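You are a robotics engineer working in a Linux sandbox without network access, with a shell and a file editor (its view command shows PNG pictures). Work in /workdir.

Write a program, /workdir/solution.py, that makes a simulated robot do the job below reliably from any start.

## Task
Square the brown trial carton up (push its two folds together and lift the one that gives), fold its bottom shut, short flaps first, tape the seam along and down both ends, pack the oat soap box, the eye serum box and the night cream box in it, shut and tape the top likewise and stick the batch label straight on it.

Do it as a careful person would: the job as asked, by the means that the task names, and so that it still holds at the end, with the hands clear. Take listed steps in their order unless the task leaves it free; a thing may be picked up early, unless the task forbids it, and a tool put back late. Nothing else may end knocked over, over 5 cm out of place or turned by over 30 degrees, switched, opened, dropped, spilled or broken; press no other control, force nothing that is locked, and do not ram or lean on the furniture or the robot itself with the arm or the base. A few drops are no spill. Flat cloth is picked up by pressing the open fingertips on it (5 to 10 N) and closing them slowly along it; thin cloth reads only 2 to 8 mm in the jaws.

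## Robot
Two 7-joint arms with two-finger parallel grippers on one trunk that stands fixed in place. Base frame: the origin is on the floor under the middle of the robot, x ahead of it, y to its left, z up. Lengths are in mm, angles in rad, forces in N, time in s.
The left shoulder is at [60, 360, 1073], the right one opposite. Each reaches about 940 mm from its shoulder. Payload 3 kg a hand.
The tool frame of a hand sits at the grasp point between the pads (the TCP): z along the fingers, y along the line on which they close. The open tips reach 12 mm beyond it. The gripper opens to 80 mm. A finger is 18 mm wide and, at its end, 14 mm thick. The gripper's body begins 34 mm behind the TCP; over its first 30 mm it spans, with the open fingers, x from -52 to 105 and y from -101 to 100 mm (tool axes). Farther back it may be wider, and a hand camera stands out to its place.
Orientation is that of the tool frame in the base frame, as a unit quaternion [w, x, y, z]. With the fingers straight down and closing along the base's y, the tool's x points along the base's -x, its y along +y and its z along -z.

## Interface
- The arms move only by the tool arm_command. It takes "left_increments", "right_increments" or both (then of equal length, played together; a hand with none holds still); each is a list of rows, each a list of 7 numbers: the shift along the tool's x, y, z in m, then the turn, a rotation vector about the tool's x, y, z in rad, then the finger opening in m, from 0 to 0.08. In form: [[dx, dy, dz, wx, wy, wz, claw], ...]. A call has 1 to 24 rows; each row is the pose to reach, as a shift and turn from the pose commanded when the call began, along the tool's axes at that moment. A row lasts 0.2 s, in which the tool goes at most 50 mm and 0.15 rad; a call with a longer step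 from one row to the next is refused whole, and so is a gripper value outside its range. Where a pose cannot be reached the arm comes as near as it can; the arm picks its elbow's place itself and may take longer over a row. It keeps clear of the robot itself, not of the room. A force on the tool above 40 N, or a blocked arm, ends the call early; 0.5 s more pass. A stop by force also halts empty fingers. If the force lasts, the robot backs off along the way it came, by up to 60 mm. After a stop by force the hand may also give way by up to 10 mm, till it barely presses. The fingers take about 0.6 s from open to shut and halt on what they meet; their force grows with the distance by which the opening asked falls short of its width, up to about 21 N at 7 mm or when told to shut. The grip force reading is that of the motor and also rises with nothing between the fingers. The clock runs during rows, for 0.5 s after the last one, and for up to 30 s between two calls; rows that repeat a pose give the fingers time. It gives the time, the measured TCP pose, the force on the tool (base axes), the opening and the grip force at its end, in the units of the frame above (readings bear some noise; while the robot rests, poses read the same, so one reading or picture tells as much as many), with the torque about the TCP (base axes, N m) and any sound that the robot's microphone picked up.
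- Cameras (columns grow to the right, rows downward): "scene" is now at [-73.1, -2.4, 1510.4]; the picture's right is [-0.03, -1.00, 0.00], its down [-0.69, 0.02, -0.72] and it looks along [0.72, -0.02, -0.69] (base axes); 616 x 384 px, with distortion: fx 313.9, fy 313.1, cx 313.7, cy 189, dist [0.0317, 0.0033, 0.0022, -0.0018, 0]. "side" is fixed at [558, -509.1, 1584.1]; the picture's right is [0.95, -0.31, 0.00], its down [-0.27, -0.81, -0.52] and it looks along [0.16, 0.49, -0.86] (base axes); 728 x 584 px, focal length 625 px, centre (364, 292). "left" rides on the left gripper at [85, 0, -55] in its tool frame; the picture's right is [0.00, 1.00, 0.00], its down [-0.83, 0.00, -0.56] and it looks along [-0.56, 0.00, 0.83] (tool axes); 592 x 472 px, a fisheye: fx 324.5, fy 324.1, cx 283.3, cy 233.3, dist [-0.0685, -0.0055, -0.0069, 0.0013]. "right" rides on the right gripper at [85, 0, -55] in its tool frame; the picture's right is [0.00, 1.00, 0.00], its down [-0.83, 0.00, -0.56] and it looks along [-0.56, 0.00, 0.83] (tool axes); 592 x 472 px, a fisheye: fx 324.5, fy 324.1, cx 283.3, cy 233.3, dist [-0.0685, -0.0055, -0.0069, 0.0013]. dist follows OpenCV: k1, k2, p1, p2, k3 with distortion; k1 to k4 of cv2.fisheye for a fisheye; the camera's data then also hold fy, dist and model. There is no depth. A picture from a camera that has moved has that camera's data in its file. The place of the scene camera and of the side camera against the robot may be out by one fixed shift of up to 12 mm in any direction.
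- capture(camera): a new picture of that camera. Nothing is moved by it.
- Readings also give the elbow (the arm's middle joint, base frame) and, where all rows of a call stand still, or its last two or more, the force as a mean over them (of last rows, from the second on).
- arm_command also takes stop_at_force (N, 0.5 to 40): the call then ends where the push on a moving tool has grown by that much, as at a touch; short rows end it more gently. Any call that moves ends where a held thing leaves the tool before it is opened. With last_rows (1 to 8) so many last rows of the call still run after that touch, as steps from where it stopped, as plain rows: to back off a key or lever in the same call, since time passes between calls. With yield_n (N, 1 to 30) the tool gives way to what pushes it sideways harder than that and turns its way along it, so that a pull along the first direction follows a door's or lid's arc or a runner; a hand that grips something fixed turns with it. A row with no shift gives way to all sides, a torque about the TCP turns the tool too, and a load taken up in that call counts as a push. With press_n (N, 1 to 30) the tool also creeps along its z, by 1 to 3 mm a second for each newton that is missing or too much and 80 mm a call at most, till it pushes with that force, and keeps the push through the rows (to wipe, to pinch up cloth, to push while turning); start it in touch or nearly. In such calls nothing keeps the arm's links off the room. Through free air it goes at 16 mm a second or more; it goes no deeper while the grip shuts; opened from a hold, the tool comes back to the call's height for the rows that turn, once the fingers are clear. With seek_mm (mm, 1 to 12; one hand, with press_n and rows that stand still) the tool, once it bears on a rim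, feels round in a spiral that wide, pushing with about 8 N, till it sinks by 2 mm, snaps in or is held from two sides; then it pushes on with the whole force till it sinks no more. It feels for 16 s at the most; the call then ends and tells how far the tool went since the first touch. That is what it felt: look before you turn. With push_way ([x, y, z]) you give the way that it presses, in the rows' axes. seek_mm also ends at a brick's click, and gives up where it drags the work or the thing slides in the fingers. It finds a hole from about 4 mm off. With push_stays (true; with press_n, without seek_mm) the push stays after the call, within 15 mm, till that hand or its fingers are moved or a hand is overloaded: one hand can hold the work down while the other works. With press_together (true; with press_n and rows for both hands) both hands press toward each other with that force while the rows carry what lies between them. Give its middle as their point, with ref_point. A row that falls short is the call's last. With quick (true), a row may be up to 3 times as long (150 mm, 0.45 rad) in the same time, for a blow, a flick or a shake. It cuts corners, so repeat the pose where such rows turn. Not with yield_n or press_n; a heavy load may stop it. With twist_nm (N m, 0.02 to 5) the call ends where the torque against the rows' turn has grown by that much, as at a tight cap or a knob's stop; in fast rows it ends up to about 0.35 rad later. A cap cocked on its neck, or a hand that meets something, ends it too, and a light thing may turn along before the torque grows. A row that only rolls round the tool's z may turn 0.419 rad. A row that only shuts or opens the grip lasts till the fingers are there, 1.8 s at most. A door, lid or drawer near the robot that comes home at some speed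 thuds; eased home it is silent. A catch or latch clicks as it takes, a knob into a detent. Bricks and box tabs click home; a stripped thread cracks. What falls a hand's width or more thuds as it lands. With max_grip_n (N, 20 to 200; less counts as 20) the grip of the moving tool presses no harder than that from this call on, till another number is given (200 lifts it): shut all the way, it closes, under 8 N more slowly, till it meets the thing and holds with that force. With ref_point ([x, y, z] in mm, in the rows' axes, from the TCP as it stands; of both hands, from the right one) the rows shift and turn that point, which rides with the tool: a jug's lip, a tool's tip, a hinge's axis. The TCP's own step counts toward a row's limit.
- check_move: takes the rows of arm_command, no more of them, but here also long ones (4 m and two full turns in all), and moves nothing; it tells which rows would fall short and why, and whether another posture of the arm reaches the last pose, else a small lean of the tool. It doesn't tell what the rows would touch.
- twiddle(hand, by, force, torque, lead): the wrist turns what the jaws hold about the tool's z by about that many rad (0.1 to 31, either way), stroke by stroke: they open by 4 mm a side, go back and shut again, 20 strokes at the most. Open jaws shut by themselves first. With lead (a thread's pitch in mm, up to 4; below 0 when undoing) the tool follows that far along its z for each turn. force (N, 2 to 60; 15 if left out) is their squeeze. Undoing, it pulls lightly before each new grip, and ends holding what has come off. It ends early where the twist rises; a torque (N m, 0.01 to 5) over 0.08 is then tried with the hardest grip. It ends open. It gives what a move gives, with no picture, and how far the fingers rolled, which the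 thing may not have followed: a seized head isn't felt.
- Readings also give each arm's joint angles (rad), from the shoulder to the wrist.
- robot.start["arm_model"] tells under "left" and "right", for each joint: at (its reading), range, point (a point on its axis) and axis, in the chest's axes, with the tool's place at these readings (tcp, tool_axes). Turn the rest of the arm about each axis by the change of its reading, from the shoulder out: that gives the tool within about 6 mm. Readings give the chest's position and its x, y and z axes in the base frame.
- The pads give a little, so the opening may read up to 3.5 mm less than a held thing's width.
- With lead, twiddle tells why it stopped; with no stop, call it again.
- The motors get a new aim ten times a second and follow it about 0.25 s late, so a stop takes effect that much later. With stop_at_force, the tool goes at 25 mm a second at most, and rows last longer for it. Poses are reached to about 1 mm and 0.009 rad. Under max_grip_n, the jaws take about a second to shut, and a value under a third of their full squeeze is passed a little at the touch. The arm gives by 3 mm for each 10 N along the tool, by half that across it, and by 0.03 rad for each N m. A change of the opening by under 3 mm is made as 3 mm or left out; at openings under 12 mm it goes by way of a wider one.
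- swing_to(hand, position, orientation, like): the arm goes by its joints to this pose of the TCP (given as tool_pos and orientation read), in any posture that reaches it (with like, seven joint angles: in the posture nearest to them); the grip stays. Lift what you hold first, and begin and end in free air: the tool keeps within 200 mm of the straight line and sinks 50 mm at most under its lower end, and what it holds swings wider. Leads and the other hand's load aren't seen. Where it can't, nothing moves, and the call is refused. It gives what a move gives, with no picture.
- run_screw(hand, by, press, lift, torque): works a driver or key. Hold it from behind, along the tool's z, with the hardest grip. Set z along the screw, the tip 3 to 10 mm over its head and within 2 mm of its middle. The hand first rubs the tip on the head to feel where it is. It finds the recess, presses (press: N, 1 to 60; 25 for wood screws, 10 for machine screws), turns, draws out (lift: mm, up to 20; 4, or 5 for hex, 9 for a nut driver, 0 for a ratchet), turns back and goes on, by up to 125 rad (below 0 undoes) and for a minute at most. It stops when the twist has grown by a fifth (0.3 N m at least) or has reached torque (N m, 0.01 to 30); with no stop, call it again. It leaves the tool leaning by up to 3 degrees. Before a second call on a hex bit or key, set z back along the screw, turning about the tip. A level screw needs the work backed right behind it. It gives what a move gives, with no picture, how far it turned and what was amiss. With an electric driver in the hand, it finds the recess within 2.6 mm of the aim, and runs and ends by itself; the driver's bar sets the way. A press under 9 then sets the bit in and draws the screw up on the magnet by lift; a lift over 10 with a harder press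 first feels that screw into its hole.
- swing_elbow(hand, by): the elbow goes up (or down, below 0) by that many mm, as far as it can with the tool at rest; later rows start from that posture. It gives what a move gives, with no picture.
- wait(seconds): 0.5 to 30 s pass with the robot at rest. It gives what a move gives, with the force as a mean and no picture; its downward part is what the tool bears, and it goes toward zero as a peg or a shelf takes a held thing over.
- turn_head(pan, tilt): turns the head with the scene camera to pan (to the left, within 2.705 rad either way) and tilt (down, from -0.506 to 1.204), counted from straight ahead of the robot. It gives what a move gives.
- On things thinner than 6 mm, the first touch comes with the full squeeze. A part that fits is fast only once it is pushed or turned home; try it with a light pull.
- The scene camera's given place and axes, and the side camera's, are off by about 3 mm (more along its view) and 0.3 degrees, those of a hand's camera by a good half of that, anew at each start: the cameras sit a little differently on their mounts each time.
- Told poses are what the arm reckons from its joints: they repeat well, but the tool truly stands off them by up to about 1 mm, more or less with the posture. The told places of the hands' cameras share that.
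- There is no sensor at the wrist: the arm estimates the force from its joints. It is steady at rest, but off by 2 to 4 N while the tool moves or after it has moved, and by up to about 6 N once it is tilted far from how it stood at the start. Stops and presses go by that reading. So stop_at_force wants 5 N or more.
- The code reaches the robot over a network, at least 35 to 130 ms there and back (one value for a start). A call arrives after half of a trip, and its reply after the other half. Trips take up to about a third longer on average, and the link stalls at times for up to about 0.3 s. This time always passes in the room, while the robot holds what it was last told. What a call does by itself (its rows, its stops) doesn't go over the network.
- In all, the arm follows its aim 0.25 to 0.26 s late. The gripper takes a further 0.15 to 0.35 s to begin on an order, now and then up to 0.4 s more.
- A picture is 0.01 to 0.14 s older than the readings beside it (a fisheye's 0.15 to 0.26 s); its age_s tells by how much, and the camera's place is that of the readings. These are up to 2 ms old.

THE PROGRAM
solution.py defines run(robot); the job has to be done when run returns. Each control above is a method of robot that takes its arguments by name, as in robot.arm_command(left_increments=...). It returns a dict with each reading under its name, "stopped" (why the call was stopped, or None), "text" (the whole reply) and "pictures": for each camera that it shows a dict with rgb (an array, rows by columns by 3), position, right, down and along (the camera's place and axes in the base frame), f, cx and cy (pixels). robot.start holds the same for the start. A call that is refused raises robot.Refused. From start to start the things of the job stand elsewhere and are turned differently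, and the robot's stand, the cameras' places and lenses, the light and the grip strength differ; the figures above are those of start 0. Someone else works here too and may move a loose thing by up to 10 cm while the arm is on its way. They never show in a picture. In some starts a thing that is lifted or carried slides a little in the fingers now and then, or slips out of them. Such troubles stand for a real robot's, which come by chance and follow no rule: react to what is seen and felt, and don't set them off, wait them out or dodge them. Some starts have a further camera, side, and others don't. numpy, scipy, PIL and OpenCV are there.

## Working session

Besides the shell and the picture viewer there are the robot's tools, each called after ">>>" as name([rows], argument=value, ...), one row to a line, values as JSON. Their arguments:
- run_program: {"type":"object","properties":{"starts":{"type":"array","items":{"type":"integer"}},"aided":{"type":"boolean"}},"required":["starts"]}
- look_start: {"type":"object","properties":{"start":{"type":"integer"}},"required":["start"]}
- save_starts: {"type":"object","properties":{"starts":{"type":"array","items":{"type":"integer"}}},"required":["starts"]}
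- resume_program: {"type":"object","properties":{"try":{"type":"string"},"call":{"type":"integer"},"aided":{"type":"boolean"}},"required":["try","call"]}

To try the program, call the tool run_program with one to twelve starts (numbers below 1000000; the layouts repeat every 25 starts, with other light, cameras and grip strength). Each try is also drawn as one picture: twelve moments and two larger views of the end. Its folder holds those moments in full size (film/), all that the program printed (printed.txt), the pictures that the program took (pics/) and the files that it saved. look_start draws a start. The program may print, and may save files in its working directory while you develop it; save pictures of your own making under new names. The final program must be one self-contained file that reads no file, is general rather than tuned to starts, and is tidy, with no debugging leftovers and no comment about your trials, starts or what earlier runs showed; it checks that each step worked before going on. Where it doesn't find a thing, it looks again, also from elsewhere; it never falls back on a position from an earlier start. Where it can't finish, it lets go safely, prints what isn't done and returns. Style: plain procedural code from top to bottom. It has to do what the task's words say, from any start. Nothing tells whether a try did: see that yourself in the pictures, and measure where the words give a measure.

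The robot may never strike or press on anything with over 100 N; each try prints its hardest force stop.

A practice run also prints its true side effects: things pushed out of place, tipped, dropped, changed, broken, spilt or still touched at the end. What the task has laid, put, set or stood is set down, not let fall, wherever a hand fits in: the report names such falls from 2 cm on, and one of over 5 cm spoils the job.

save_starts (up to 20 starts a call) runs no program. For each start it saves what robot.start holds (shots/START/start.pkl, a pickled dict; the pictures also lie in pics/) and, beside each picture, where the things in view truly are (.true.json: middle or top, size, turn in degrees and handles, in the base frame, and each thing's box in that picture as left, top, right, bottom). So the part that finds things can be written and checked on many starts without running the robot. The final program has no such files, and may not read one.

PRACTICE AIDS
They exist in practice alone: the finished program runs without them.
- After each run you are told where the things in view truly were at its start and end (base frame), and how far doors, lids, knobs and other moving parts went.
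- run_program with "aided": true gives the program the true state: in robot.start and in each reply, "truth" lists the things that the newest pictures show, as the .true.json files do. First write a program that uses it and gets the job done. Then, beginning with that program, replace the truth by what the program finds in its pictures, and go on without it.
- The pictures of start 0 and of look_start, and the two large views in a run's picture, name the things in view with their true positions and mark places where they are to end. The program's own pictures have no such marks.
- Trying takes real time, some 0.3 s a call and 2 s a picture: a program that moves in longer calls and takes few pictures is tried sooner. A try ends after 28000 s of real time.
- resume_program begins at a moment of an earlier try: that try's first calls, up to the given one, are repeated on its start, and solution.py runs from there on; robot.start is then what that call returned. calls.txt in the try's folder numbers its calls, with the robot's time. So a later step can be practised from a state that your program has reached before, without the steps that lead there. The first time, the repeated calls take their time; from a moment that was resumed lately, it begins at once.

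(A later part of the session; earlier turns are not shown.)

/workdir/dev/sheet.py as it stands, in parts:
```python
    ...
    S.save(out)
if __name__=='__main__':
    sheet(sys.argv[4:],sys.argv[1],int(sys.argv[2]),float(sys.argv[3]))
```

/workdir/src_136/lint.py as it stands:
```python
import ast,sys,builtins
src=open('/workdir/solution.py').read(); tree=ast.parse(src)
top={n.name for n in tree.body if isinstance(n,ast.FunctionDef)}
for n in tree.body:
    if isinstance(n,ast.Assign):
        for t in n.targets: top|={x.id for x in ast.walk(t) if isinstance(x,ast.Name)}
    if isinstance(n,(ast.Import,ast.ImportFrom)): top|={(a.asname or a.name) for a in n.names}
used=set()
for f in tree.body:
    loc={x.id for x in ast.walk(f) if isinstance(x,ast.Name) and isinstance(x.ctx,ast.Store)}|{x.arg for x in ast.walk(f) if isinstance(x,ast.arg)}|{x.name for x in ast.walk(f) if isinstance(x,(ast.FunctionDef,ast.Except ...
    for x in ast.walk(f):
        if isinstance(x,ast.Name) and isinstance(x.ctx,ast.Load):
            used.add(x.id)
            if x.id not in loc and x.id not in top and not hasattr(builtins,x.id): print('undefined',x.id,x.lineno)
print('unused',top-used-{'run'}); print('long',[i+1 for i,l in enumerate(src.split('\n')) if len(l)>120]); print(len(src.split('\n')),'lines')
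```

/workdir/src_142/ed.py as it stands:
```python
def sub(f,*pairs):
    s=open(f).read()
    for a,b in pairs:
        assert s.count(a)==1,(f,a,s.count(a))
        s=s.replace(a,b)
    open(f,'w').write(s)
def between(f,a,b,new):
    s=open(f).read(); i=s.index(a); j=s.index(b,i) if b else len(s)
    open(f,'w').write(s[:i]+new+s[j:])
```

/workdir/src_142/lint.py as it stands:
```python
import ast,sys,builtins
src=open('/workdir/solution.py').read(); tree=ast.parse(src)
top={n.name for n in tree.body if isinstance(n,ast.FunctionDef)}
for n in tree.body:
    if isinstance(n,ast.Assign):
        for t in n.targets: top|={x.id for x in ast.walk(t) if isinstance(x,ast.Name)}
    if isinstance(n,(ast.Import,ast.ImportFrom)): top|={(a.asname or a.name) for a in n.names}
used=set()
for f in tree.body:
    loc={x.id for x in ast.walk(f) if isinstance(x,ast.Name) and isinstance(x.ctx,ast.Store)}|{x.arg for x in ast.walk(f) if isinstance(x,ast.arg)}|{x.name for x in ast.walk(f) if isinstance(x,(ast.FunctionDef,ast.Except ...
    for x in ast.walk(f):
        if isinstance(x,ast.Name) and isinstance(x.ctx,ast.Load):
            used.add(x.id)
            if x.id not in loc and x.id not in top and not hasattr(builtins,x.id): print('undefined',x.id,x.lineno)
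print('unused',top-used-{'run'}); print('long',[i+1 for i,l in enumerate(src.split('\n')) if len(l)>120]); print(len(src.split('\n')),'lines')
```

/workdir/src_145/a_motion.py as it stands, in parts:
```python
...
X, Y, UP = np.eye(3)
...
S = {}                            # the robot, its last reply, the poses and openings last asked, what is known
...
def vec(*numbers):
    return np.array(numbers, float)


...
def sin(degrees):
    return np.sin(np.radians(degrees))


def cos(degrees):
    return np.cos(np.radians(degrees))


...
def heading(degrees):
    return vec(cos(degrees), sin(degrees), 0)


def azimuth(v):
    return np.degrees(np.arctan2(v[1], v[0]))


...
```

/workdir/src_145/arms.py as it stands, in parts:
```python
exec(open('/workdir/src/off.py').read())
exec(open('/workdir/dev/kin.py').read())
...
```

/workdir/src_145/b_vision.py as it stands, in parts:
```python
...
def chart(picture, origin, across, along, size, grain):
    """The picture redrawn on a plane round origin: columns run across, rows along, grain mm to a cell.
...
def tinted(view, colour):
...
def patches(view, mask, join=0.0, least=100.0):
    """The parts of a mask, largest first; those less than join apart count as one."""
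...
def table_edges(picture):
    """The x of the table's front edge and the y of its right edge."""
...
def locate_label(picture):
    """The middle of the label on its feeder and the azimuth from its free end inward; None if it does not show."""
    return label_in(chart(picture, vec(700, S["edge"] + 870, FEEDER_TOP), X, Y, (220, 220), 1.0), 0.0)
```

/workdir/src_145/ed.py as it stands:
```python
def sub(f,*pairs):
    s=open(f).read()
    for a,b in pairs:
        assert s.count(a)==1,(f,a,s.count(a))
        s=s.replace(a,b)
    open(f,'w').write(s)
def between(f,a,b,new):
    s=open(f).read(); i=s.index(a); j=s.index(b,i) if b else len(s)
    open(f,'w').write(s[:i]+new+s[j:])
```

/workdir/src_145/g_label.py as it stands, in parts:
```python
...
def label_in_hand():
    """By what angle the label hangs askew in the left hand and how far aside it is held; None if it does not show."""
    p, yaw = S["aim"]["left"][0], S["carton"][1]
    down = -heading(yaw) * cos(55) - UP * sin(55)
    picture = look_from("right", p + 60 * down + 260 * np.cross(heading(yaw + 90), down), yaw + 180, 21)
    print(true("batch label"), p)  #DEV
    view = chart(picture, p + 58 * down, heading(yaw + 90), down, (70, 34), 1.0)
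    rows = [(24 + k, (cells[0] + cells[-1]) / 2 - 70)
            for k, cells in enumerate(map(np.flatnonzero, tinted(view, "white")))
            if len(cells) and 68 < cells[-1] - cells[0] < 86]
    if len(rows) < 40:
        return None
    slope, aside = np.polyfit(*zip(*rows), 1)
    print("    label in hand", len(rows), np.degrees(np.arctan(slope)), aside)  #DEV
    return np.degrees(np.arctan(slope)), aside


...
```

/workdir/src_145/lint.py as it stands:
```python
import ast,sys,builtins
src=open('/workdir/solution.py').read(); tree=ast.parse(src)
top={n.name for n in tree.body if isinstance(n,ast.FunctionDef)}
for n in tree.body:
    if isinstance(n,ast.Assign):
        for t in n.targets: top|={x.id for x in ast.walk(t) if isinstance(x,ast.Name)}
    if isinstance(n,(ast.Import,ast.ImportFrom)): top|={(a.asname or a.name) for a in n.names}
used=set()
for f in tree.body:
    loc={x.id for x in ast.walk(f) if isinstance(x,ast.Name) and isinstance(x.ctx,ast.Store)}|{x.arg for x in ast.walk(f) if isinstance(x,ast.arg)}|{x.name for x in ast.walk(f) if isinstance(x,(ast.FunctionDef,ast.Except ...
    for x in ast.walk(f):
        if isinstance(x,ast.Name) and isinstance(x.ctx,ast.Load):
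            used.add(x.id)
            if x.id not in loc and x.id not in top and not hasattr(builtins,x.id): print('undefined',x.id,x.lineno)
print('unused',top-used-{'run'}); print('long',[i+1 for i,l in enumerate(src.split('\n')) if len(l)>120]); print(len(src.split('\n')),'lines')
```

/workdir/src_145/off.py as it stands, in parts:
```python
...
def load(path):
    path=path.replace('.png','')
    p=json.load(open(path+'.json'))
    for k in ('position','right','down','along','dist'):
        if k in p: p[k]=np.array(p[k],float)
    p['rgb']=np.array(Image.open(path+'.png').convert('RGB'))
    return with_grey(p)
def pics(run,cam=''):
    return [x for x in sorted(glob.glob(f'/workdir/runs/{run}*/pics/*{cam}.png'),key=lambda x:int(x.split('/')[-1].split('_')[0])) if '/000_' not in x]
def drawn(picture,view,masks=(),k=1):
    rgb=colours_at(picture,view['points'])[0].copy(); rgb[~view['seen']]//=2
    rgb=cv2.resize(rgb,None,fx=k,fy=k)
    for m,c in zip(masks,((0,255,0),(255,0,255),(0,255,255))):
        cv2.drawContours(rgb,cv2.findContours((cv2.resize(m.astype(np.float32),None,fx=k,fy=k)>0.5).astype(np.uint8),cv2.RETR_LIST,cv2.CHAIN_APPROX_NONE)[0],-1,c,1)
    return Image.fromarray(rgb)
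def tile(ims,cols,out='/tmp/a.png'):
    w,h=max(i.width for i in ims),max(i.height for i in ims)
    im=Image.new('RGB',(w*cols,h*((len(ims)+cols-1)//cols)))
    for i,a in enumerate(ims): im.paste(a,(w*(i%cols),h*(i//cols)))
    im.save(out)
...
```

View /workdir/runs/145_start744/film.png

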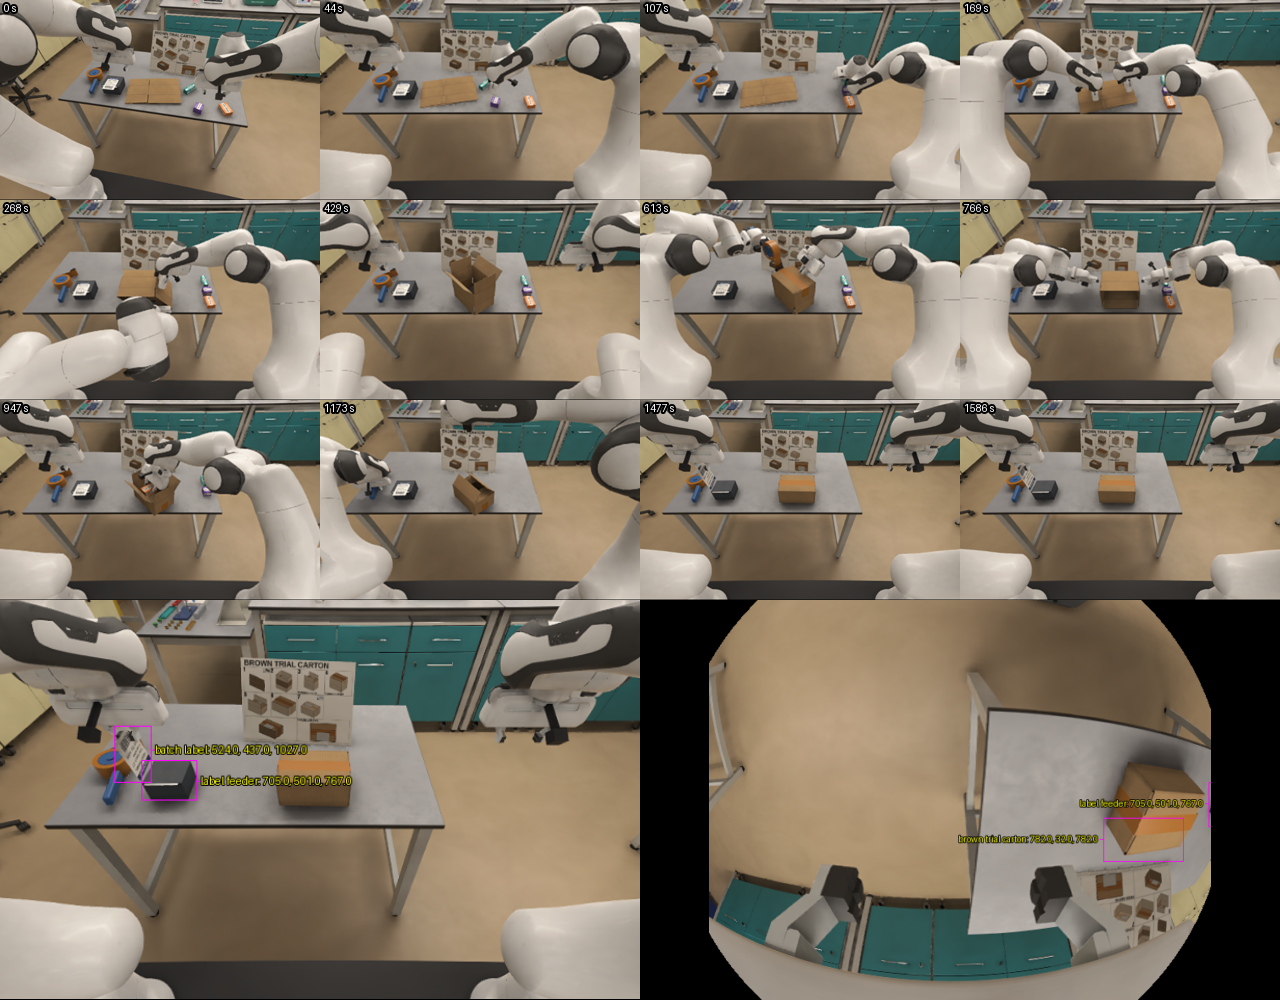

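```bash
cd /workdir/src; cat > /tmp/o12.py <<'E'
exec(open('/workdir/src/off.py').read())
ims=[]
for run in ('145_start744','145_start745','145_start754'):
    R=pics(run,'right')
    c=[f for f in R if abs(np.array(json.load(open(f.replace('.png','.json')))['along'])[2])<0.75]
    f=c[-1]; print(f)
    p=load(f); print(p['position'],p['along'])
    ims.append(Image.fromarray(p['rgb']))
tile(ims,3)
E
python3 /tmp/o12.py; ls ../runs/145_start744/pics | sort -n | grep png | tail -48 | head -30 | tr '\n' ' '
```

```text
/workdir/runs/145_start744/pics/696_right.png
[ 669.9 -198.7 1051.5] [ 0.   0.8 -0.6]
/workdir/runs/145_start745/pics/729_right.png
[ 672.7 -202.7 1052.3] [ 0.   0.8 -0.6]
/workdir/runs/145_start754/pics/661_right.png
[ 670.2 -197.6 1052.6] [ 0.   0.8 -0.6]
482_right.png 499_right.png 501_right.png 504_right.png 506_right.png 510_right.png 529_right.png 531_right.png 534_right.png 558_right.png 561_right.png 564_left.png 567_left.png 581_right.png 634_right.png 636_right.png 639_right.png 644_left.png 650_right.png 667_right.png 670_left.png 674_left.png 686_right.png 696_right.png 706_left.png 709_scene.png 712_left.png 715_left.png 718_left.png 721_left.png 
```

View /tmp/a.png

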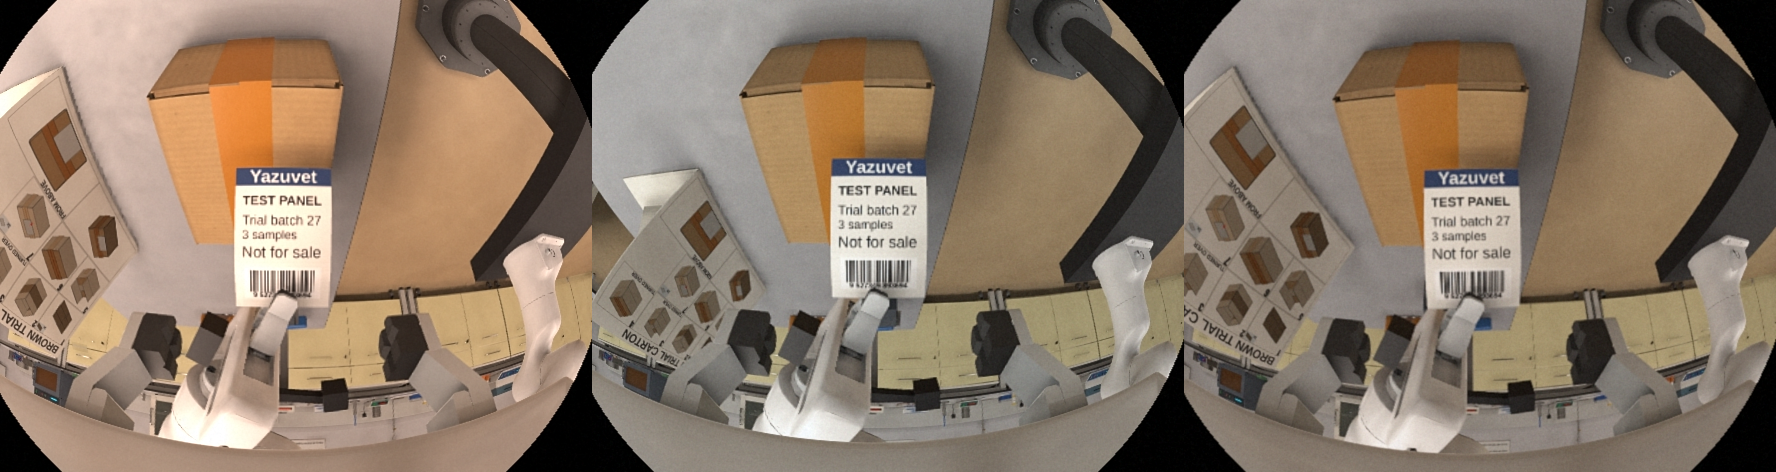

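```bash
cd /workdir/src; sed -n '/^def with_grey/,/^def patches/p' b_vision.py; grep -n "def label_in\b" -A45 b_vision.py; grep -n "def label_in(" -B2 -A62 b_vision.py; cat > /tmp/o13.py <<'E'
exec(open('/workdir/src/off.py').read())
ims=[]
def lab(run):
    R=pics(run,'right')
    c=[f for f in R if abs(np.array(json.load(open(f.replace('.png','.json')))['along'])[2]+0.57)<0.1 and abs(json.load(open(f.replace('.png','.json')))['position'][2]-1052)<8]
    return c
def viewof(p):
    yaw=azimuth(p['along'])
    down = -heading(yaw) * cos(55) - UP * sin(55)
    P=p['position']-60*down-260*np.cross(heading(yaw + 90), down)
    return chart(p, P + 58 * down, heading(yaw + 90), down, (70, 34), 1.0)
if __name__=='__main__':
  for run in ('145_start744','145_start745','145_start754'):
    p=load(lab(run)[-1]); view=viewof(p)
    w=tinted(view,'white')
    print(run, p.get('grey'), [ (c[-1]-c[0]) if len(c) else 0 for c in map(np.flatnonzero,w)][::4])
    ims.append(drawn(p,view,[w],4))
  tile(ims,3)
E
python3 /tmp/o13.py
```

```text
def with_grey(picture):
    xs, ys = np.meshgrid(np.arange(610, 900, 4.0), np.arange(-550, 850, 4.0))
    rgb, seen = colours_at(picture, np.dstack([xs, ys, np.full_like(xs, TABLE)]))
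    rgb = rgb[seen & (rgb.min(2) > 70)].astype(float)
    tint = 1 - rgb.min(1) / rgb.max(1)
    dull = rgb[tint <= np.percentile(tint, 10) + 0.08] if len(rgb) > 200 else np.full((1, 3), 150.0)
    picture["grey"] = np.median(dull, axis=0)
    return picture


def chart(picture, origin, across, along, size, grain):
    """The picture redrawn on a plane round origin: columns run across, rows along, grain mm to a cell.

    Its colours are given against the table's grey; "burnt" counts the channels of a cell that are overexposed.
    """
    us, vs = [np.arange(-half, half + grain / 2, grain) for half in size]
    points = origin + us[None, :, None] * across + vs[:, None, None] * along
    rgb, seen = colours_at(picture, points)
    rgb = cv2.GaussianBlur(rgb.astype(np.float32), (0, 0), 0.8)
    burnt, rgb = (rgb > 244).sum(2), (rgb + 4) / (picture["grey"] + 4)
    return {"eye": vec(*picture["position"]), "points": points, "seen": seen, "grain": grain, "across": across,
            "along": along, "light": rgb.mean(2), "red": np.log(rgb[..., 0] / rgb[..., 1]),
            "yellow": np.log(rgb[..., 1] / rgb[..., 2]), "burnt": burnt}


def from_above(picture, middle, size, grain, z=TABLE):
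    """A chart of the level plane z, round the place where middle shows against that plane."""
    eye = vec(*picture["position"])
    return chart(picture, eye + (middle - eye) * (z - eye[2]) / (middle[2] - eye[2]), X, Y, size, grain)


def tinted(view, colour):
    red, yellow, light, burnt = view["red"], view["yellow"], view["light"], view["burnt"]
    lit = view["seen"] & (light > 0.16)
    return lit & {"brown": (red * 0.5 + yellow * 0.87 > 0.22) & (yellow > 0.15) & (red > 0.05),
                  "orange": (red > 0.2) & (red - 0.5 * yellow > 0.1) & (yellow > 0.08) | (yellow > 0.46) & (burnt > 0),
                  "tape": (red > 0.36) & (yellow > 0.5),
                  "teal": (red < -0.2) & (yellow > 0.3 * red),
                  "purple": (yellow < -0.17) & (red > 0.06),
                  "blue": (yellow < -0.12) & (red < -0.07) & (yellow < 0.45 * red),
                  "pale": (np.hypot(red, yellow) > 0.09) & ((light > 1.05) | (burnt > 0)),
                  "grey": np.hypot(red, yellow) < 0.15,
                  "white": (np.hypot(red, yellow) < 0.2) & ((light > 1.2) | (burnt == 3))}[colour]


def patches(view, mask, join=0.0, least=100.0):
384:def label_in(view, way):
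385-    """The middle of the label in a level chart and the azimuth of its blue end, which is roughly way; or None."""
386-    for part in patches(view, tinted(view, "white"), 0, 2000)[:4]:
387-        outline = cv2.findContours(part.astype(np.uint8), cv2.RETR_EXTERNAL, cv2.CHAIN_APPROX_SIMPLE)[0]
388-        solid = cv2.drawContours(np.zeros(part.shape, np.uint8), outline, -1, 1, -1)
389-        mask = cv2.morphologyEx(solid, cv2.MORPH_OPEN, cv2.getStructuringElement(cv2.MORPH_ELLIPSE, (13, 13))) > 0
390-        if mask.any():
391-            _, (a, b), slant = cv2.minAreaRect(cv2.findNonZero(mask.astype(np.uint8)))
392-            *middle, z = view["points"][filled(mask)].mean(0)
393-            (x, y, yaw), share = fit(view, filled(mask), view["seen"], lambda *at: [block(*at, (100, 76, 0), z)],
394-                                     (*middle, way + wrap(slant + 90 * (a < b) - way, 180)), (4, 2))
395-            print("    white", vec(x, y, yaw), round(share, 2), true("batch label"))  #DEV
396-            if share > 0.85:
397-                return vec(x, y, z) + 7 * heading(yaw), yaw
398-    return None
399-
400-
401-def locate_label(picture):
402-    """The middle of the label on its feeder and the azimuth from its free end inward; None if it does not show."""
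403-    return label_in(chart(picture, vec(700, S["edge"] + 870, FEEDER_TOP), X, Y, (220, 220), 1.0), 0.0)
382-
383-
384:def label_in(view, way):
385-    """The middle of the label in a level chart and the azimuth of its blue end, which is roughly way; or None."""
386-    for part in patches(view, tinted(view, "white"), 0, 2000)[:4]:
387-        outline = cv2.findContours(part.astype(np.uint8), cv2.RETR_EXTERNAL, cv2.CHAIN_APPROX_SIMPLE)[0]
388-        solid = cv2.drawContours(np.zeros(part.shape, np.uint8), outline, -1, 1, -1)
389-        mask = cv2.morphologyEx(solid, cv2.MORPH_OPEN, cv2.getStructuringElement(cv2.MORPH_ELLIPSE, (13, 13))) > 0
390-        if mask.any():
391-            _, (a, b), slant = cv2.minAreaRect(cv2.findNonZero(mask.astype(np.uint8)))
392-            *middle, z = view["points"][filled(mask)].mean(0)
393-            (x, y, yaw), share = fit(view, filled(mask), view["seen"], lambda *at: [block(*at, (100, 76, 0), z)],
394-                                     (*middle, way + wrap(slant + 90 * (a < b) - way, 180)), (4, 2))
395-            print("    white", vec(x, y, yaw), round(share, 2), true("batch label"))  #DEV
396-            if share > 0.85:
397-                return vec(x, y, z) + 7 * heading(yaw), yaw
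398-    return None
399-
400-
401-def locate_label(picture):
402-    """The middle of the label on its feeder and the azimuth from its free end inward; None if it does not show."""
403-    return label_in(chart(picture, vec(700, S["edge"] + 870, FEEDER_TOP), X, Y, (220, 220), 1.0), 0.0)
145_start744 [220. 196. 182.] [np.int64(9), np.int64(10), np.int64(50), np.int64(47), np.int64(45), np.int64(43), np.int64(46), np.int64(56), np.int64(58), np.int64(61), np.int64(56), np.int64(55), np.int64(55), np.int64(63), np.int64(52), np.int64(32), np.int64(32), np.int64(73)]
145_start745 [156. 154. 151.] [np.int64(75), np.int64(75), np.int64(76), np.int64(76), np.int64(76), np.int64(76), np.int64(76), np.int64(76), np.int64(76), np.int64(76), np.int64(76), np.int64(76), np.int64(76), np.int64(76), np.int64(76), np.int64(76), np.int64(76), np.int64(76)]
145_start754 [143. 135. 131.] [np.int64(76), np.int64(76), np.int64(76), np.int64(76), np.int64(77), np.int64(77), np.int64(77), np.int64(76), np.int64(77), np.int64(77), np.int64(77), np.int64(77), np.int64(77), np.int64(77), np.int64(76), np.int64(76), np.int64(76), np.int64(76)]
```

View /tmp/a.png

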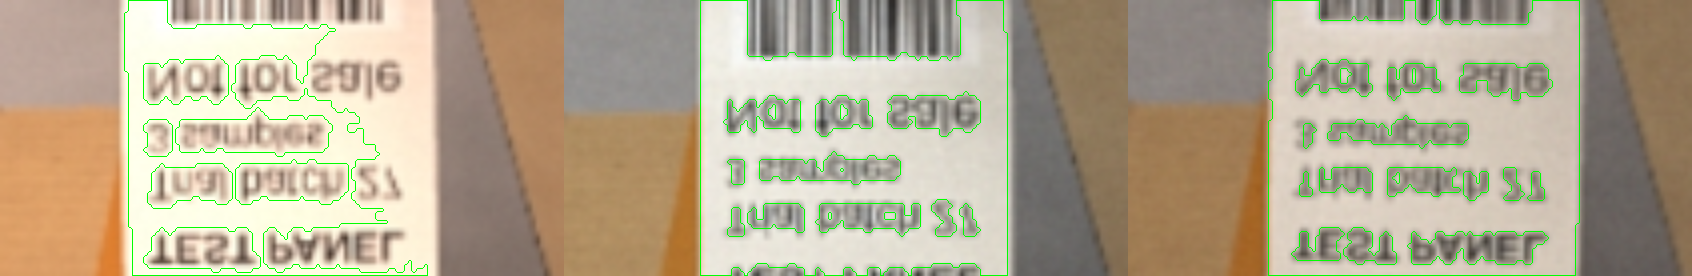

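```bash
cd /workdir/src; grep -n '"white"\|"grey"\|label_in\b\|locate_label\|find_label' [a-z]_*.py; sed -n '/^def find_label/,/^def /p' *.py | head -20; PYTHONPATH=. python3 - <<'E'
from ed import *
sub('b_vision.py',
('''                  "grey": np.hypot(red, yellow) < 0.15,
                  "white": (np.hypot(red, yellow) < 0.2) & ((light > 1.2) | (burnt == 3))}[colour]
''','''                  "grey": np.hypot(red, yellow) < 0.15,
                  "colourless": np.hypot(red, yellow) < 0.2}[colour]


def whites(view):
    """The cells that may be white paper, by ever milder measures: in a bright picture it stands out less."""
    return [tinted(view, "colourless") & ((view["light"] > least) | (view["burnt"] == 3)) for least in (1.2, 1.1, 1.0)]
'''),
('''    for part in patches(view, tinted(view, "white"), 0, 2000)[:4]:
''','''    for part in [part for white in whites(view) for part in patches(view, white, 0, 2000)[:4]]:
'''))
sub('g_label.py',
('''    rows = [(24 + k, (cells[0] + cells[-1]) / 2 - 70)
            for k, cells in enumerate(map(np.flatnonzero, tinted(view, "white")))
            if len(cells) and 68 < cells[-1] - cells[0] < 86]
    if len(rows) < 40:
        return None
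    slope, aside = np.polyfit(*zip(*rows), 1)
    print("    label in hand", len(rows), np.degrees(np.arctan(slope)), aside)  #DEV
    return np.degrees(np.arctan(slope)), aside
''','''    for white in whites(view):
        rows = [(24 + k, (cells[0] + cells[-1]) / 2 - 70) for k, cells in enumerate(map(np.flatnonzero, white))
                if len(cells) and 72 < cells[-1] - cells[0] < 83]
        if len(rows) >= 50:
            slope, aside = np.polyfit(*zip(*rows), 1)
            print("    label in hand", len(rows), np.degrees(np.arctan(slope)), aside)  #DEV
            return np.degrees(np.arctan(slope)), aside
    return None
'''))
E
cat > /tmp/o14.py <<'E'
__name__='x'
exec(open('/tmp/o13.py').read())
for run in sorted(glob.glob('/workdir/runs/1[2-4]?_start*')):
    run=run.split('/')[-1]
    for f in lab(run):
        p=load(f); view=viewof(p); out=[]
        for white in whites(view):
            w=[(24+k,(c[0]+c[-1])/2-70,c[-1]-c[0]) for k,c in enumerate(map(np.flatnonzero,white)) if len(c)]
            o=''
            for lo,hi in ((68,86),(72,83)):
                rows=[r[:2] for r in w if lo<r[2]<hi]
                if len(rows)>=10:
                    s,a=np.polyfit(*zip(*rows),1); o+=f'{len(rows):2d} {np.degrees(np.arctan(s)):5.1f} {a:5.1f} '
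                else: o+=f'{len(rows):2d}             '
            out.append(o+f'w{np.median([r[2] for r in w]) if w else 0:3.0f}')
        print(run[:3],run[-3:],int(p['grey'].mean()),' | '.join(out))
E
python3 /tmp/o14.py > /tmp/o14.txt; wc -l /tmp/o14.txt; awk '$4<66 || $7<66' /tmp/o14.txt; echo; tail -14 /tmp/o14.txt
```

```text
b_vision.py:49:    picture["grey"] = np.median(dull, axis=0)
b_vision.py:62:    burnt, rgb = (rgb > 244).sum(2), (rgb + 4) / (picture["grey"] + 4)
b_vision.py:84:                  "grey": np.hypot(red, yellow) < 0.15,
b_vision.py:85:                  "white": (np.hypot(red, yellow) < 0.2) & ((light > 1.2) | (burnt == 3))}[colour]
b_vision.py:164:    bare = tinted(view, "grey") & (view["light"] > 0.6)
b_vision.py:207:    pale, white = tinted(view, "pale") & over_table(view, 0), tinted(view, "white")
b_vision.py:384:def label_in(view, way):
b_vision.py:386:    for part in patches(view, tinted(view, "white"), 0, 2000)[:4]:
b_vision.py:401:def locate_label(picture):
b_vision.py:403:    return label_in(chart(picture, vec(700, S["edge"] + 870, FEEDER_TOP), X, Y, (220, 220), 1.0), 0.0)
e_tape.py:17:def find_label():
e_tape.py:18:    S["label"] = find_left("batch label", locate_label, S.get("label", [None])[0])
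e_tape.py:168:    find_label()
g_label.py:21:    S["label"] = locate_label(look_from("left", level(find_label()[0], 1050))) or S["label"]
g_label.py:49:            for k, cells in enumerate(map(np.flatnonzero, tinted(view, "white")))
g_label.py:100:    found = label_in(chart(snapshot("right"), level(middle, top), X, Y, (95, 130), 1.0), yaw + 180)
def find_label():
    S["label"] = find_left("batch label", locate_label, S.get("label", [None])[0])
    p, yaw = S["label"]
    S["feeder"] = level(p + 14 * heading(yaw), TABLE), yaw, (144, 118, FEEDER_TOP - TABLE)
    return p, yaw


def find_gun():
42 /tmp/o14.txt
145 744 199  4              3             w 52 | 69   1.0  -2.0 69   1.0  -2.0 w 76 | 69   1.2  -2.3 69   1.2  -2.3 w 77

142 741 155 69   0.2  -0.8 69   0.2  -0.8 w 77 | 69   0.6  -1.4 69   0.6  -1.4 w 78 | 69   0.6  -0.9 69   0.6  -0.9 w 79
142 742 143 69  -0.1  -2.8 69  -0.1  -2.8 w 76 | 69   0.2  -2.7 69   0.2  -2.7 w 77 | 69   0.6  -3.3 69   0.6  -3.3 w 77
145 743 129 69   0.1  -0.5 69   0.1  -0.5 w 77 | 69   1.0  -1.3 69   1.0  -1.3 w 78 | 69   0.7  -0.9 69   0.7  -0.9 w 78
145 744 199  4              3             w 52 | 69   1.0  -2.0 69   1.0  -2.0 w 76 | 69   1.2  -2.3 69   1.2  -2.3 w 77
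145 745 153 69   0.3   1.7 69   0.3   1.7 w 76 | 69   1.0   1.1 69   1.0   1.1 w 77 | 69   0.6   1.7 69   0.6   1.7 w 77
145 746 158 69  -0.0   3.5 69  -0.0   3.5 w 77 | 69   0.0   3.5 69   0.0   3.5 w 77 | 69   0.1   3.7 69   0.1   3.7 w 78
145 747 170 69   0.6  -3.0 69   0.6  -3.0 w 77 | 69   0.1  -2.6 69   0.1  -2.6 w 77 | 69   0.3  -2.4 69   0.3  -2.4 w 78
145 748 146 69   0.3   2.7 69   0.3   2.7 w 78 | 69   0.5   2.4 69   0.5   2.4 w 78 | 64   0.7   2.3 64   0.7   2.3 w 79
145 749 147 69   0.5  -2.5 69   0.5  -2.5 w 78 | 69   0.3  -2.3 69   0.3  -2.3 w 78 | 69   0.6  -2.7 69   0.6  -2.7 w 78
145 750 150 69   0.4   1.7 69   0.4   1.7 w 76 | 69   0.8   1.3 69   0.8   1.3 w 77 | 69   0.6   1.7 69   0.6   1.7 w 77
145 751 173 69   0.5   3.3 69   0.5   3.3 w 75 | 69   0.2   3.7 69   0.2   3.7 w 76 | 69   0.8   3.1 69   0.8   3.1 w 77
145 752 141 69  -0.1   0.2 69  -0.1   0.2 w 76 | 69   0.1   0.3 69   0.1   0.3 w 77 | 69   0.1   0.3 69   0.1   0.3 w 77
145 753 151 69  -0.2   0.2 69  -0.2   0.2 w 76 | 69   0.3   0.0 69   0.3   0.0 w 77 | 69   0.0   0.3 69   0.0   0.3 w 77
145 754 136 69  -0.8   4.4 69  -0.8   4.4 w 77 | 69  -0.7   4.5 69  -0.7   4.5 w 77 | 65  -0.2   3.9 65  -0.2   3.9 w 78
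```

```bash
cd /workdir/src; cp ../src_145/b_vision.py ../src_145/g_label.py .; PYTHONPATH=. python3 - <<'E'
from ed import *
sub('b_vision.py',
('def tinted(view, colour):','def tinted(view, colour, lighter=1.2):'),
('''((light > 1.2) | (burnt == 3))}[colour]
''','''((light > lighter) | (burnt == 3))}[colour]


def whites(view):
    """The cells that may be white paper, by ever milder measures: in a bright picture it stands out less."""
    return [tinted(view, "white", lighter) for lighter in (1.2, 1.12, 1.05)]
'''),
('''    for part in patches(view, tinted(view, "white"), 0, 2000)[:4]:
''','''    for part in (part for white in whites(view) for part in patches(view, white, 0, 2000)[:4]):
'''))
sub('g_label.py',
('''    rows = [(24 + k, (cells[0] + cells[-1]) / 2 - 70)
            for k, cells in enumerate(map(np.flatnonzero, tinted(view, "white")))
            if len(cells) and 68 < cells[-1] - cells[0] < 86]
''','''    rows = max(([(24 + k, (cells[0] + cells[-1]) / 2 - 70) for k, cells in enumerate(map(np.flatnonzero, white))
                 if len(cells) and 68 < cells[-1] - cells[0] < 86] for white in whites(view)), key=len)
'''))
E
sed -n '/^def find_left/,/^def /p' e_tape.py
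cat > /tmp/o15.py <<'E'
exec(open('/workdir/src/off.py').read())
new=whites
old=lambda v: new(v)[:1]
n=0; diff=0
for run in sorted(glob.glob('/workdir/runs/14[025]_start*')):
    run=run.split('/')[-1]
    sc=pics(run,'scene')
    S['front'],S['edge']=table_edges(load(sc[0]))
    for f in pics(run,'left')+sc:
        p=load(f); r=[]
        for w in (old,new):
            whites=w; r.append(locate_label(p))
        n+=1
        if (r[0] is None)!=(r[1] is None): print(run,f[-14:],p['position'],p['grey'],r)
print(n)
E
time python3 /tmp/o15.py
```

```text
def find_left(what, locate, near):
    """Looks for the gun or the label with the left hand: where it is expected, where the head sees it, elsewhere."""
    for near in [near, "head", *[vec(x, S["edge"] + y, TABLE) for y in (1020, 880) for x in (720, 620)]]:
        if isinstance(near, str):
            rest("left")
            near = (locate(snapshot("scene")) or [None])[0]
        found = None if near is None else locate(look_down("left", near, 980))
        if found:
            return found
    raise RuntimeError(f"the {what} was not found")


def find_label():Traceback (most recent call last):
  File "/tmp/o15.py", line 8, in <module>
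    S['front'],S['edge']=table_edges(load(sc[0]))
                                          ~~^^^
IndexError: list index out of range

real	0m0.394s
user	0m0.560s
sys	0m0.032s
```

```bash
cd /workdir/src; sed -i 's/^    S\[.front.\],S\[.edge.\]=table_edges(load(sc\[0\]))/    if not sc: continue\n    S["front"],S["edge"]=table_edges(load(sc[0]))/' /tmp/o15.py; time python3 /tmp/o15.py; ls /workdir/runs | wc -l; ls -d /workdir/runs/14*|tr '\n' ' '
```

```text
142_start732 s/712_left.png [ 630.5  598.9 1035.6] [154. 149. 145.] [None, (array([898.8, 655.6, 805. ]), np.float64(-27.048313192312822))]
142_start734 s/348_left.png [ 812.8  274.3 1007.5] [150. 141. 133.] [None, (array([930.1, 118.4, 805. ]), np.float64(-67.88261182164092))]
142_start737 s/732_left.png [ 630.8  599.4 1035.2] [127. 129. 132.] [None, (array([897.4, 653.6, 805. ]), np.float64(-33.13998195625867))]
142_start740 s/318_left.png [ 770.4  275.7 1007.2] [154. 146. 142.] [None, (array([895.1, 119.5, 805. ]), np.float64(-14.60364547571584))]
142_start740 s/770_left.png [ 631.9  454.4 1035.3] [140. 135. 132.] [None, (array([898.5, 515.3, 805. ]), np.float64(-8.908802502142674))]
142_start741 s/726_left.png [ 626.9  498.8 1035.6] [147. 147. 145.] [None, (array([896.1, 553.4, 805. ]), np.float64(-33.83706759043385))]
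142_start742 s/717_left.png [ 634.   548.4 1035.2] [154. 148. 145.] [None, (array([900.4, 602.4, 805. ]), np.float64(-31.398198024976907))]
145_start746 s/319_left.png [ 780.   274.6 1007.8] [176. 167. 166.] [None, (array([899.6, 133.9, 805. ]), np.float64(5.328173741045649))]
145_start746 s/716_left.png [ 631.6  451.6 1035.8] [155. 147. 147.] [None, (array([870.4, 537.5, 805. ]), np.float64(114.5494568753024))]
145_start747 s/344_left.png [ 811.6  272.5 1007.7] [142. 139. 138.] [None, (array([887. , 183.8, 805. ]), np.float64(-88.50913397056557))]
145_start747 s/634_left.png [807.5 279.  934.5] [126. 123. 122.] [None, (array([882.5, 182.5, 805. ]), np.float64(-90.62900745195978))]
145_start752 s/325_left.png [ 769.8  268.6 1008.2] [163. 149. 147.] [None, (array([879. , 104.7, 805. ]), np.float64(-86.30871277770109))]
145_start752 s/732_left.png [ 630.8  446.8 1035.3] [162. 148. 146.] [None, (array([883.5, 106.8, 805. ]), np.float64(-95.11319160600524))]
432
296
/workdir/runs/140_start727 /workdir/runs/141_start727 /workdir/runs/142_start731 /workdir/runs/142_start732 /workdir/runs/142_start733 /workdir/runs/142_start734 /workdir/runs/142_start735 /workdir/runs/142_start736 /workdir/runs/142_start737 /workdir/runs/142_start738 /workdir/runs/142_start739 /workdir/runs/142_start740 /workdir/runs/142_start741 /workdir/runs/142_start742 /workdir/runs/143_start731 /workdir/runs/144_start731 /workdir/runs/145_start743 /workdir/runs/145_start744 /workdir/runs/145_start745 /workdir/runs/145_start746 /workdir/runs/145_start747 /workdir/runs/145_start748 /workdir/runs/145_start749 /workdir/runs/145_start750 /workdir/runs/145_start751 /workdir/runs/145_start752 /workdir/runs/145_start753 /workdir/runs/145_start754 
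real	1m18.344s
user	1m12.668s
sys	0m6.574s
```

```bash
cd /workdir/src; cp ../src_145/b_vision.py ../src_145/g_label.py .; PYTHONPATH=. python3 - <<'E'
from ed import *
sub('b_vision.py',
('def tinted(view, colour):','def tinted(view, colour, lighter=1.2):'),
('((light > 1.2) | (burnt == 3))}[colour]','((light > lighter) | (burnt == 3))}[colour]'))
sub('g_label.py',
('''    rows = [(24 + k, (cells[0] + cells[-1]) / 2 - 70)
            for k, cells in enumerate(map(np.flatnonzero, tinted(view, "white")))
            if len(cells) and 68 < cells[-1] - cells[0] < 86]
''','''    # Hanging, it gets less light than the table does, so milder measures of white are tried too.
    whites = [tinted(view, "white", lighter) for lighter in (1.2, 1.1, 1.0)]
    rows = max(([(24 + k, (cells[0] + cells[-1]) / 2 - 70) for k, cells in enumerate(map(np.flatnonzero, white))
                 if len(cells) and 68 < cells[-1] - cells[0] < 86] for white in whites), key=len)
'''))
E
cat > /tmp/o16.py <<'E'
__name__='x'
exec(open('/tmp/o13.py').read())
# label in hand: measure; and how light the flat label is on the feeder and on the carton
for run in sorted(glob.glob('/workdir/runs/1[2-4]?_start*')):
    run=run.split('/')[-1]
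    for f in lab(run):
        p=load(f); view=viewof(p)
        l=view['light'][:,45:95]; 
        o=f"{run} grey {p['grey']} hang p80 {np.percentile(l,80):.2f}"
        g=load(pics(run,'right')[-1])
        v=chart(g,vec(674,g['position'][1],835),X,Y,(30,200),1.0)
        best=[]
        for th in (1.2,1.3,1.4):
            best.append(int((tinted(v,'white',th)).sum()))
        print(o,g['grey'],best)
E
python3 /tmp/o16.py
```

```text
127_start528 grey [212. 206. 200.] hang p80 1.23 [200. 196. 191.] [4935, 4319, 4319]
127_start707 grey [150. 144. 136.] hang p80 1.45 [152. 146. 139.] [5159, 4497, 3770]
127_start712 grey [154. 154. 153.] hang p80 1.44 [143. 143. 144.] [5183, 4495, 3874]
127_start713 grey [155. 155. 154.] hang p80 1.42 [145. 145. 145.] [5124, 4537, 3923]
127_start715 grey [161. 160. 151.] hang p80 1.48 [142. 142. 135.] [5052, 4298, 3619]
127_start716 grey [151. 152. 153.] hang p80 1.51 [139. 140. 141.] [5054, 4445, 3775]
127_start717 grey [169. 164. 160.] hang p80 1.47 [171. 165. 163.] [5241, 4482, 3787]
127_start718 grey [164. 161. 157.] hang p80 1.43 [164. 161. 159.] [5029, 4397, 3670]
127_start719 grey [152. 147. 144.] hang p80 1.45 [157. 153. 150.] [5080, 4493, 3832]
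127_start720 grey [178. 172. 171.] hang p80 1.41 [111.  107.5 107. ] [5425, 4854, 4239]
131_start711 grey [164. 158. 156.] hang p80 1.46 [154. 149. 148.] [5074, 4471, 3879]
131_start714 grey [174. 171. 166.] hang p80 1.44 [166. 163. 160.] [5048, 4477, 3764]
131_start721 grey [160.  156.  149.5] hang p80 1.50 [173. 169. 163.] [5125, 4505, 3803]
131_start723 grey [146. 148. 148.] hang p80 1.43 [141. 144. 145.] [5052, 4385, 3814]
131_start724 grey [155. 147. 142.] hang p80 1.49 [153. 146. 142.] [4906, 4255, 3610]
131_start726 grey [144. 141. 139.] hang p80 1.44 [135. 132. 130.] [5213, 4681, 4079]
131_start727 grey [158. 155. 154.] hang p80 1.43 [134. 132. 132.] [4905, 4320, 3679]
131_start728 grey [174. 169. 162.] hang p80 1.43 [154. 150. 145.] [5025, 4382, 3788]
131_start729 grey [172. 169. 162.] hang p80 1.46 [162. 159. 153.] [5426, 4679, 3866]
142_start732 grey [144. 138. 131.] hang p80 1.47 [138. 133. 127.] [4978, 4340, 3733]
142_start733 grey [170. 158. 151.] hang p80 1.42 [154. 143. 138.] [4996, 4340, 3604]
142_start734 grey [147.  140.  134.5] hang p80 1.41 [133. 128. 124.] [4977, 4346, 3689]
142_start735 grey [159. 155. 150.] hang p80 1.47 [148. 145. 140.] [5016, 4549, 3915]
142_start736 grey [183. 178. 168.] hang p80 1.41 [156. 152. 144.] [5256, 4581, 3964]
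142_start737 grey [163. 159. 156.] hang p80 1.41 [109. 106. 106.] [5252, 4655, 4109]
142_start738 grey [165. 163. 161.] hang p80 1.39 [130. 128. 128.] [5349, 4823, 4248]
142_start739 grey [174. 166. 160.] hang p80 1.42 [141. 135. 131.] [5048, 4388, 3815]
142_start740 grey [154. 146. 143.] hang p80 1.45 [124. 118. 116.] [4848, 4210, 3545]
142_start741 grey [161. 154. 151.] hang p80 1.46 [163. 156. 155.] [5051, 4411, 3774]
142_start742 grey [144. 143. 142.] hang p80 1.48 [144. 144. 143.] [5062, 4355, 3693]
145_start743 grey [127. 130. 130.] hang p80 1.47 [127. 130. 132.] [5056, 4400, 3683]
145_start744 grey [220. 196. 182.] hang p80 1.22 [220. 196. 182.] [0, 0, 0]
145_start745 grey [156. 154. 151.] hang p80 1.44 [118. 116. 114.] [5110, 4626, 4077]
145_start746 grey [161. 159. 156.] hang p80 1.48 [142. 141. 139.] [5206, 4514, 3945]
145_start747 grey [181. 170. 160.] hang p80 1.40 [164. 155. 146.] [5035, 4362, 3693]
145_start748 grey [157. 145. 136.] hang p80 1.54 [155. 143. 135.] [5252, 4518, 3878]
145_start749 grey [148. 148. 146.] hang p80 1.47 [147. 148. 147.] [5200, 4553, 3865]
145_start750 grey [157. 150. 145.] hang p80 1.43 [128. 122. 118.] [5175, 4539, 3931]
145_start751 grey [187. 172. 161.] hang p80 1.40 [157. 144. 136.] [4874, 4267, 3677]
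145_start752 grey [145. 141. 138.] hang p80 1.48 [144. 140. 139.] [5048, 4339, 3633]
145_start753 grey [152. 151. 151.] hang p80 1.41 [135. 135. 137.] [5159, 4535, 3821]
145_start754 grey [143. 135. 131.] hang p80 1.49 [139. 132. 129.] [5084, 4539, 3924]
```

```bash
cd /workdir/src; sed -i 's/    # Hanging, it gets less light than the table does, so milder measures of white are tried too./    # In a bright or unevenly lit picture it stands out less from the table, so milder measures are tried too./' g_label.py; cat > /tmp/o17.py <<'E'
exec(open('/workdir/src/off.py').read())
rows=[]
for run in sorted(glob.glob('/workdir/runs/1[2-4]?_start*')):
    run=run.split('/')[-1]
    sc=pics(run,'scene')
    if not sc or len(pics(run))<40: continue
    try: S['front'],S['edge']=table_edges(load(sc[0]))
    except Exception: continue
    for f in pics(run,'left'):
        e=json.load(open(f.replace('.png','.json')))['position']
        if e[1]<280: continue
        p=load(f); r=locate_label(p)
        if r:
            v=chart(p,r[0]-7*heading(r[1]),heading(r[1]+90),heading(r[1]),(35,45),1.0)
            edge=np.concatenate([v['light'][:,:4].ravel(),v['light'][:,-4:].ravel()])
            b=np.concatenate([v['burnt'][:,:4].ravel(),v['burnt'][:,-4:].ravel()])
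            rows.append((round(float(np.percentile(edge,20)),2),round(float((b==3).mean()),2),run,f[-14:],p['grey']))
print(len(rows))
for r in sorted(rows,key=lambda r:r[0])[:14]: print(r)
E
python3 /tmp/o17.py; sed -n '590,624p' ../runs/145_start744/calls.txt | awk '{printf "%s:%s:%s ", $1,$2,substr($4,1,4)}'
```

```text
525
(0.94, 0.0, '120_start440', 's/287_left.png', array([131., 127., 128.]))
(1.39, 1.0, '127_start720', 's/665_left.png', array([179., 182., 185.]))
(1.39, 1.0, '145_start750', 's/543_left.png', array([184., 183., 179.]))
(1.39, 1.0, '145_start750', 's/649_left.png', array([183., 182., 179.]))
(1.4, 1.0, '142_start733', 's/233_left.png', array([184., 180., 178.]))
(1.4, 1.0, '142_start733', 's/536_left.png', array([184., 180., 177.]))
(1.4, 0.98, '145_start745', 's/594_left.png', array([185., 180., 175.]))
(1.42, 1.0, '120_start445', 's/222_left.png', array([178., 178., 178.]))
(1.42, 1.0, '131_start724', 's/247_left.png', array([173., 180., 181.]))
(1.42, 1.0, '131_start730', 's/242_left.png', array([181., 179., 175.]))
(1.42, 1.0, '145_start753', 's/234_left.png', array([179., 175., 177.]))
(1.43, 1.0, '127_start720', 's/565_left.png', array([174., 177., 180.]))
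(1.43, 1.0, '145_start750', 's/244_left.png', array([179., 178., 174.]))
(1.44, 1.0, '145_start753', 's/538_left.png', array([177., 173., 175.]))
590:1340.1:capt 591:1345.7:arm_ 592:1347.4:arm_ 593:1351.7:swin 594:1355.8:swin 595:1361.7:arm_ 596:1363.5:arm_ 597:1364.9:arm_ 598:1369.4:arm_ 599:1371.8:arm_ 600:1376.5:arm_ 601:1381.7:swin 602:1386.0:swin 603:1391.3:arm_ 604:1393.3:arm_ 605:1394.3:wait 606:1394.4:capt 607:1397.2:arm_ 608:1398.2:wait 609:1398.3:capt 610:1403.7:arm_ 611:1405.5:arm_ 612:1406.5:wait 613:1406.7:capt 614:1412.1:arm_ 615:1414.2:arm_ 616:1416.2:swin 617:1422.0:arm_ 618:1423.5:arm_ 619:1425.4:arm_ 620:1426.7:arm_ 621:1430.9:arm_ 622:1432.6:arm_ 623:1434.4:arm_ 624:1435.5:wait 
```

```bash
cd /workdir/src; ./mk.py final; python3 lint.py; md5sum ../solution.py; diff <(cat ../src_145/[a-z]_*.py) <(cat [a-z]_*.py)
```

```text
unused set()
long []
1972 lines
335eee9fa6ae09fc46cd0224e236918c  ../solution.py
375c375
< def tinted(view, colour):
---
> def tinted(view, colour, lighter=1.2):
386c386
<                   "white": (np.hypot(red, yellow) < 0.2) & ((light > 1.2) | (burnt == 3))}[colour]
---
>                   "white": (np.hypot(red, yellow) < 0.2) & ((light > lighter) | (burnt == 3))}[colour]
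1873,1875c1873,1876
<     rows = [(24 + k, (cells[0] + cells[-1]) / 2 - 70)
<             for k, cells in enumerate(map(np.flatnonzero, tinted(view, "white")))
<             if len(cells) and 68 < cells[-1] - cells[0] < 86]
---
>     # In a bright or unevenly lit picture it stands out less from the table, so milder measures are tried too.
>     whites = [tinted(view, "white", lighter) for lighter in (1.2, 1.1, 1.0)]
>     rows = max(([(24 + k, (cells[0] + cells[-1]) / 2 - 70) for k, cells in enumerate(map(np.flatnonzero, white))
>                  if len(cells) and 68 < cells[-1] - cells[0] < 86] for white in whites), key=len)
```

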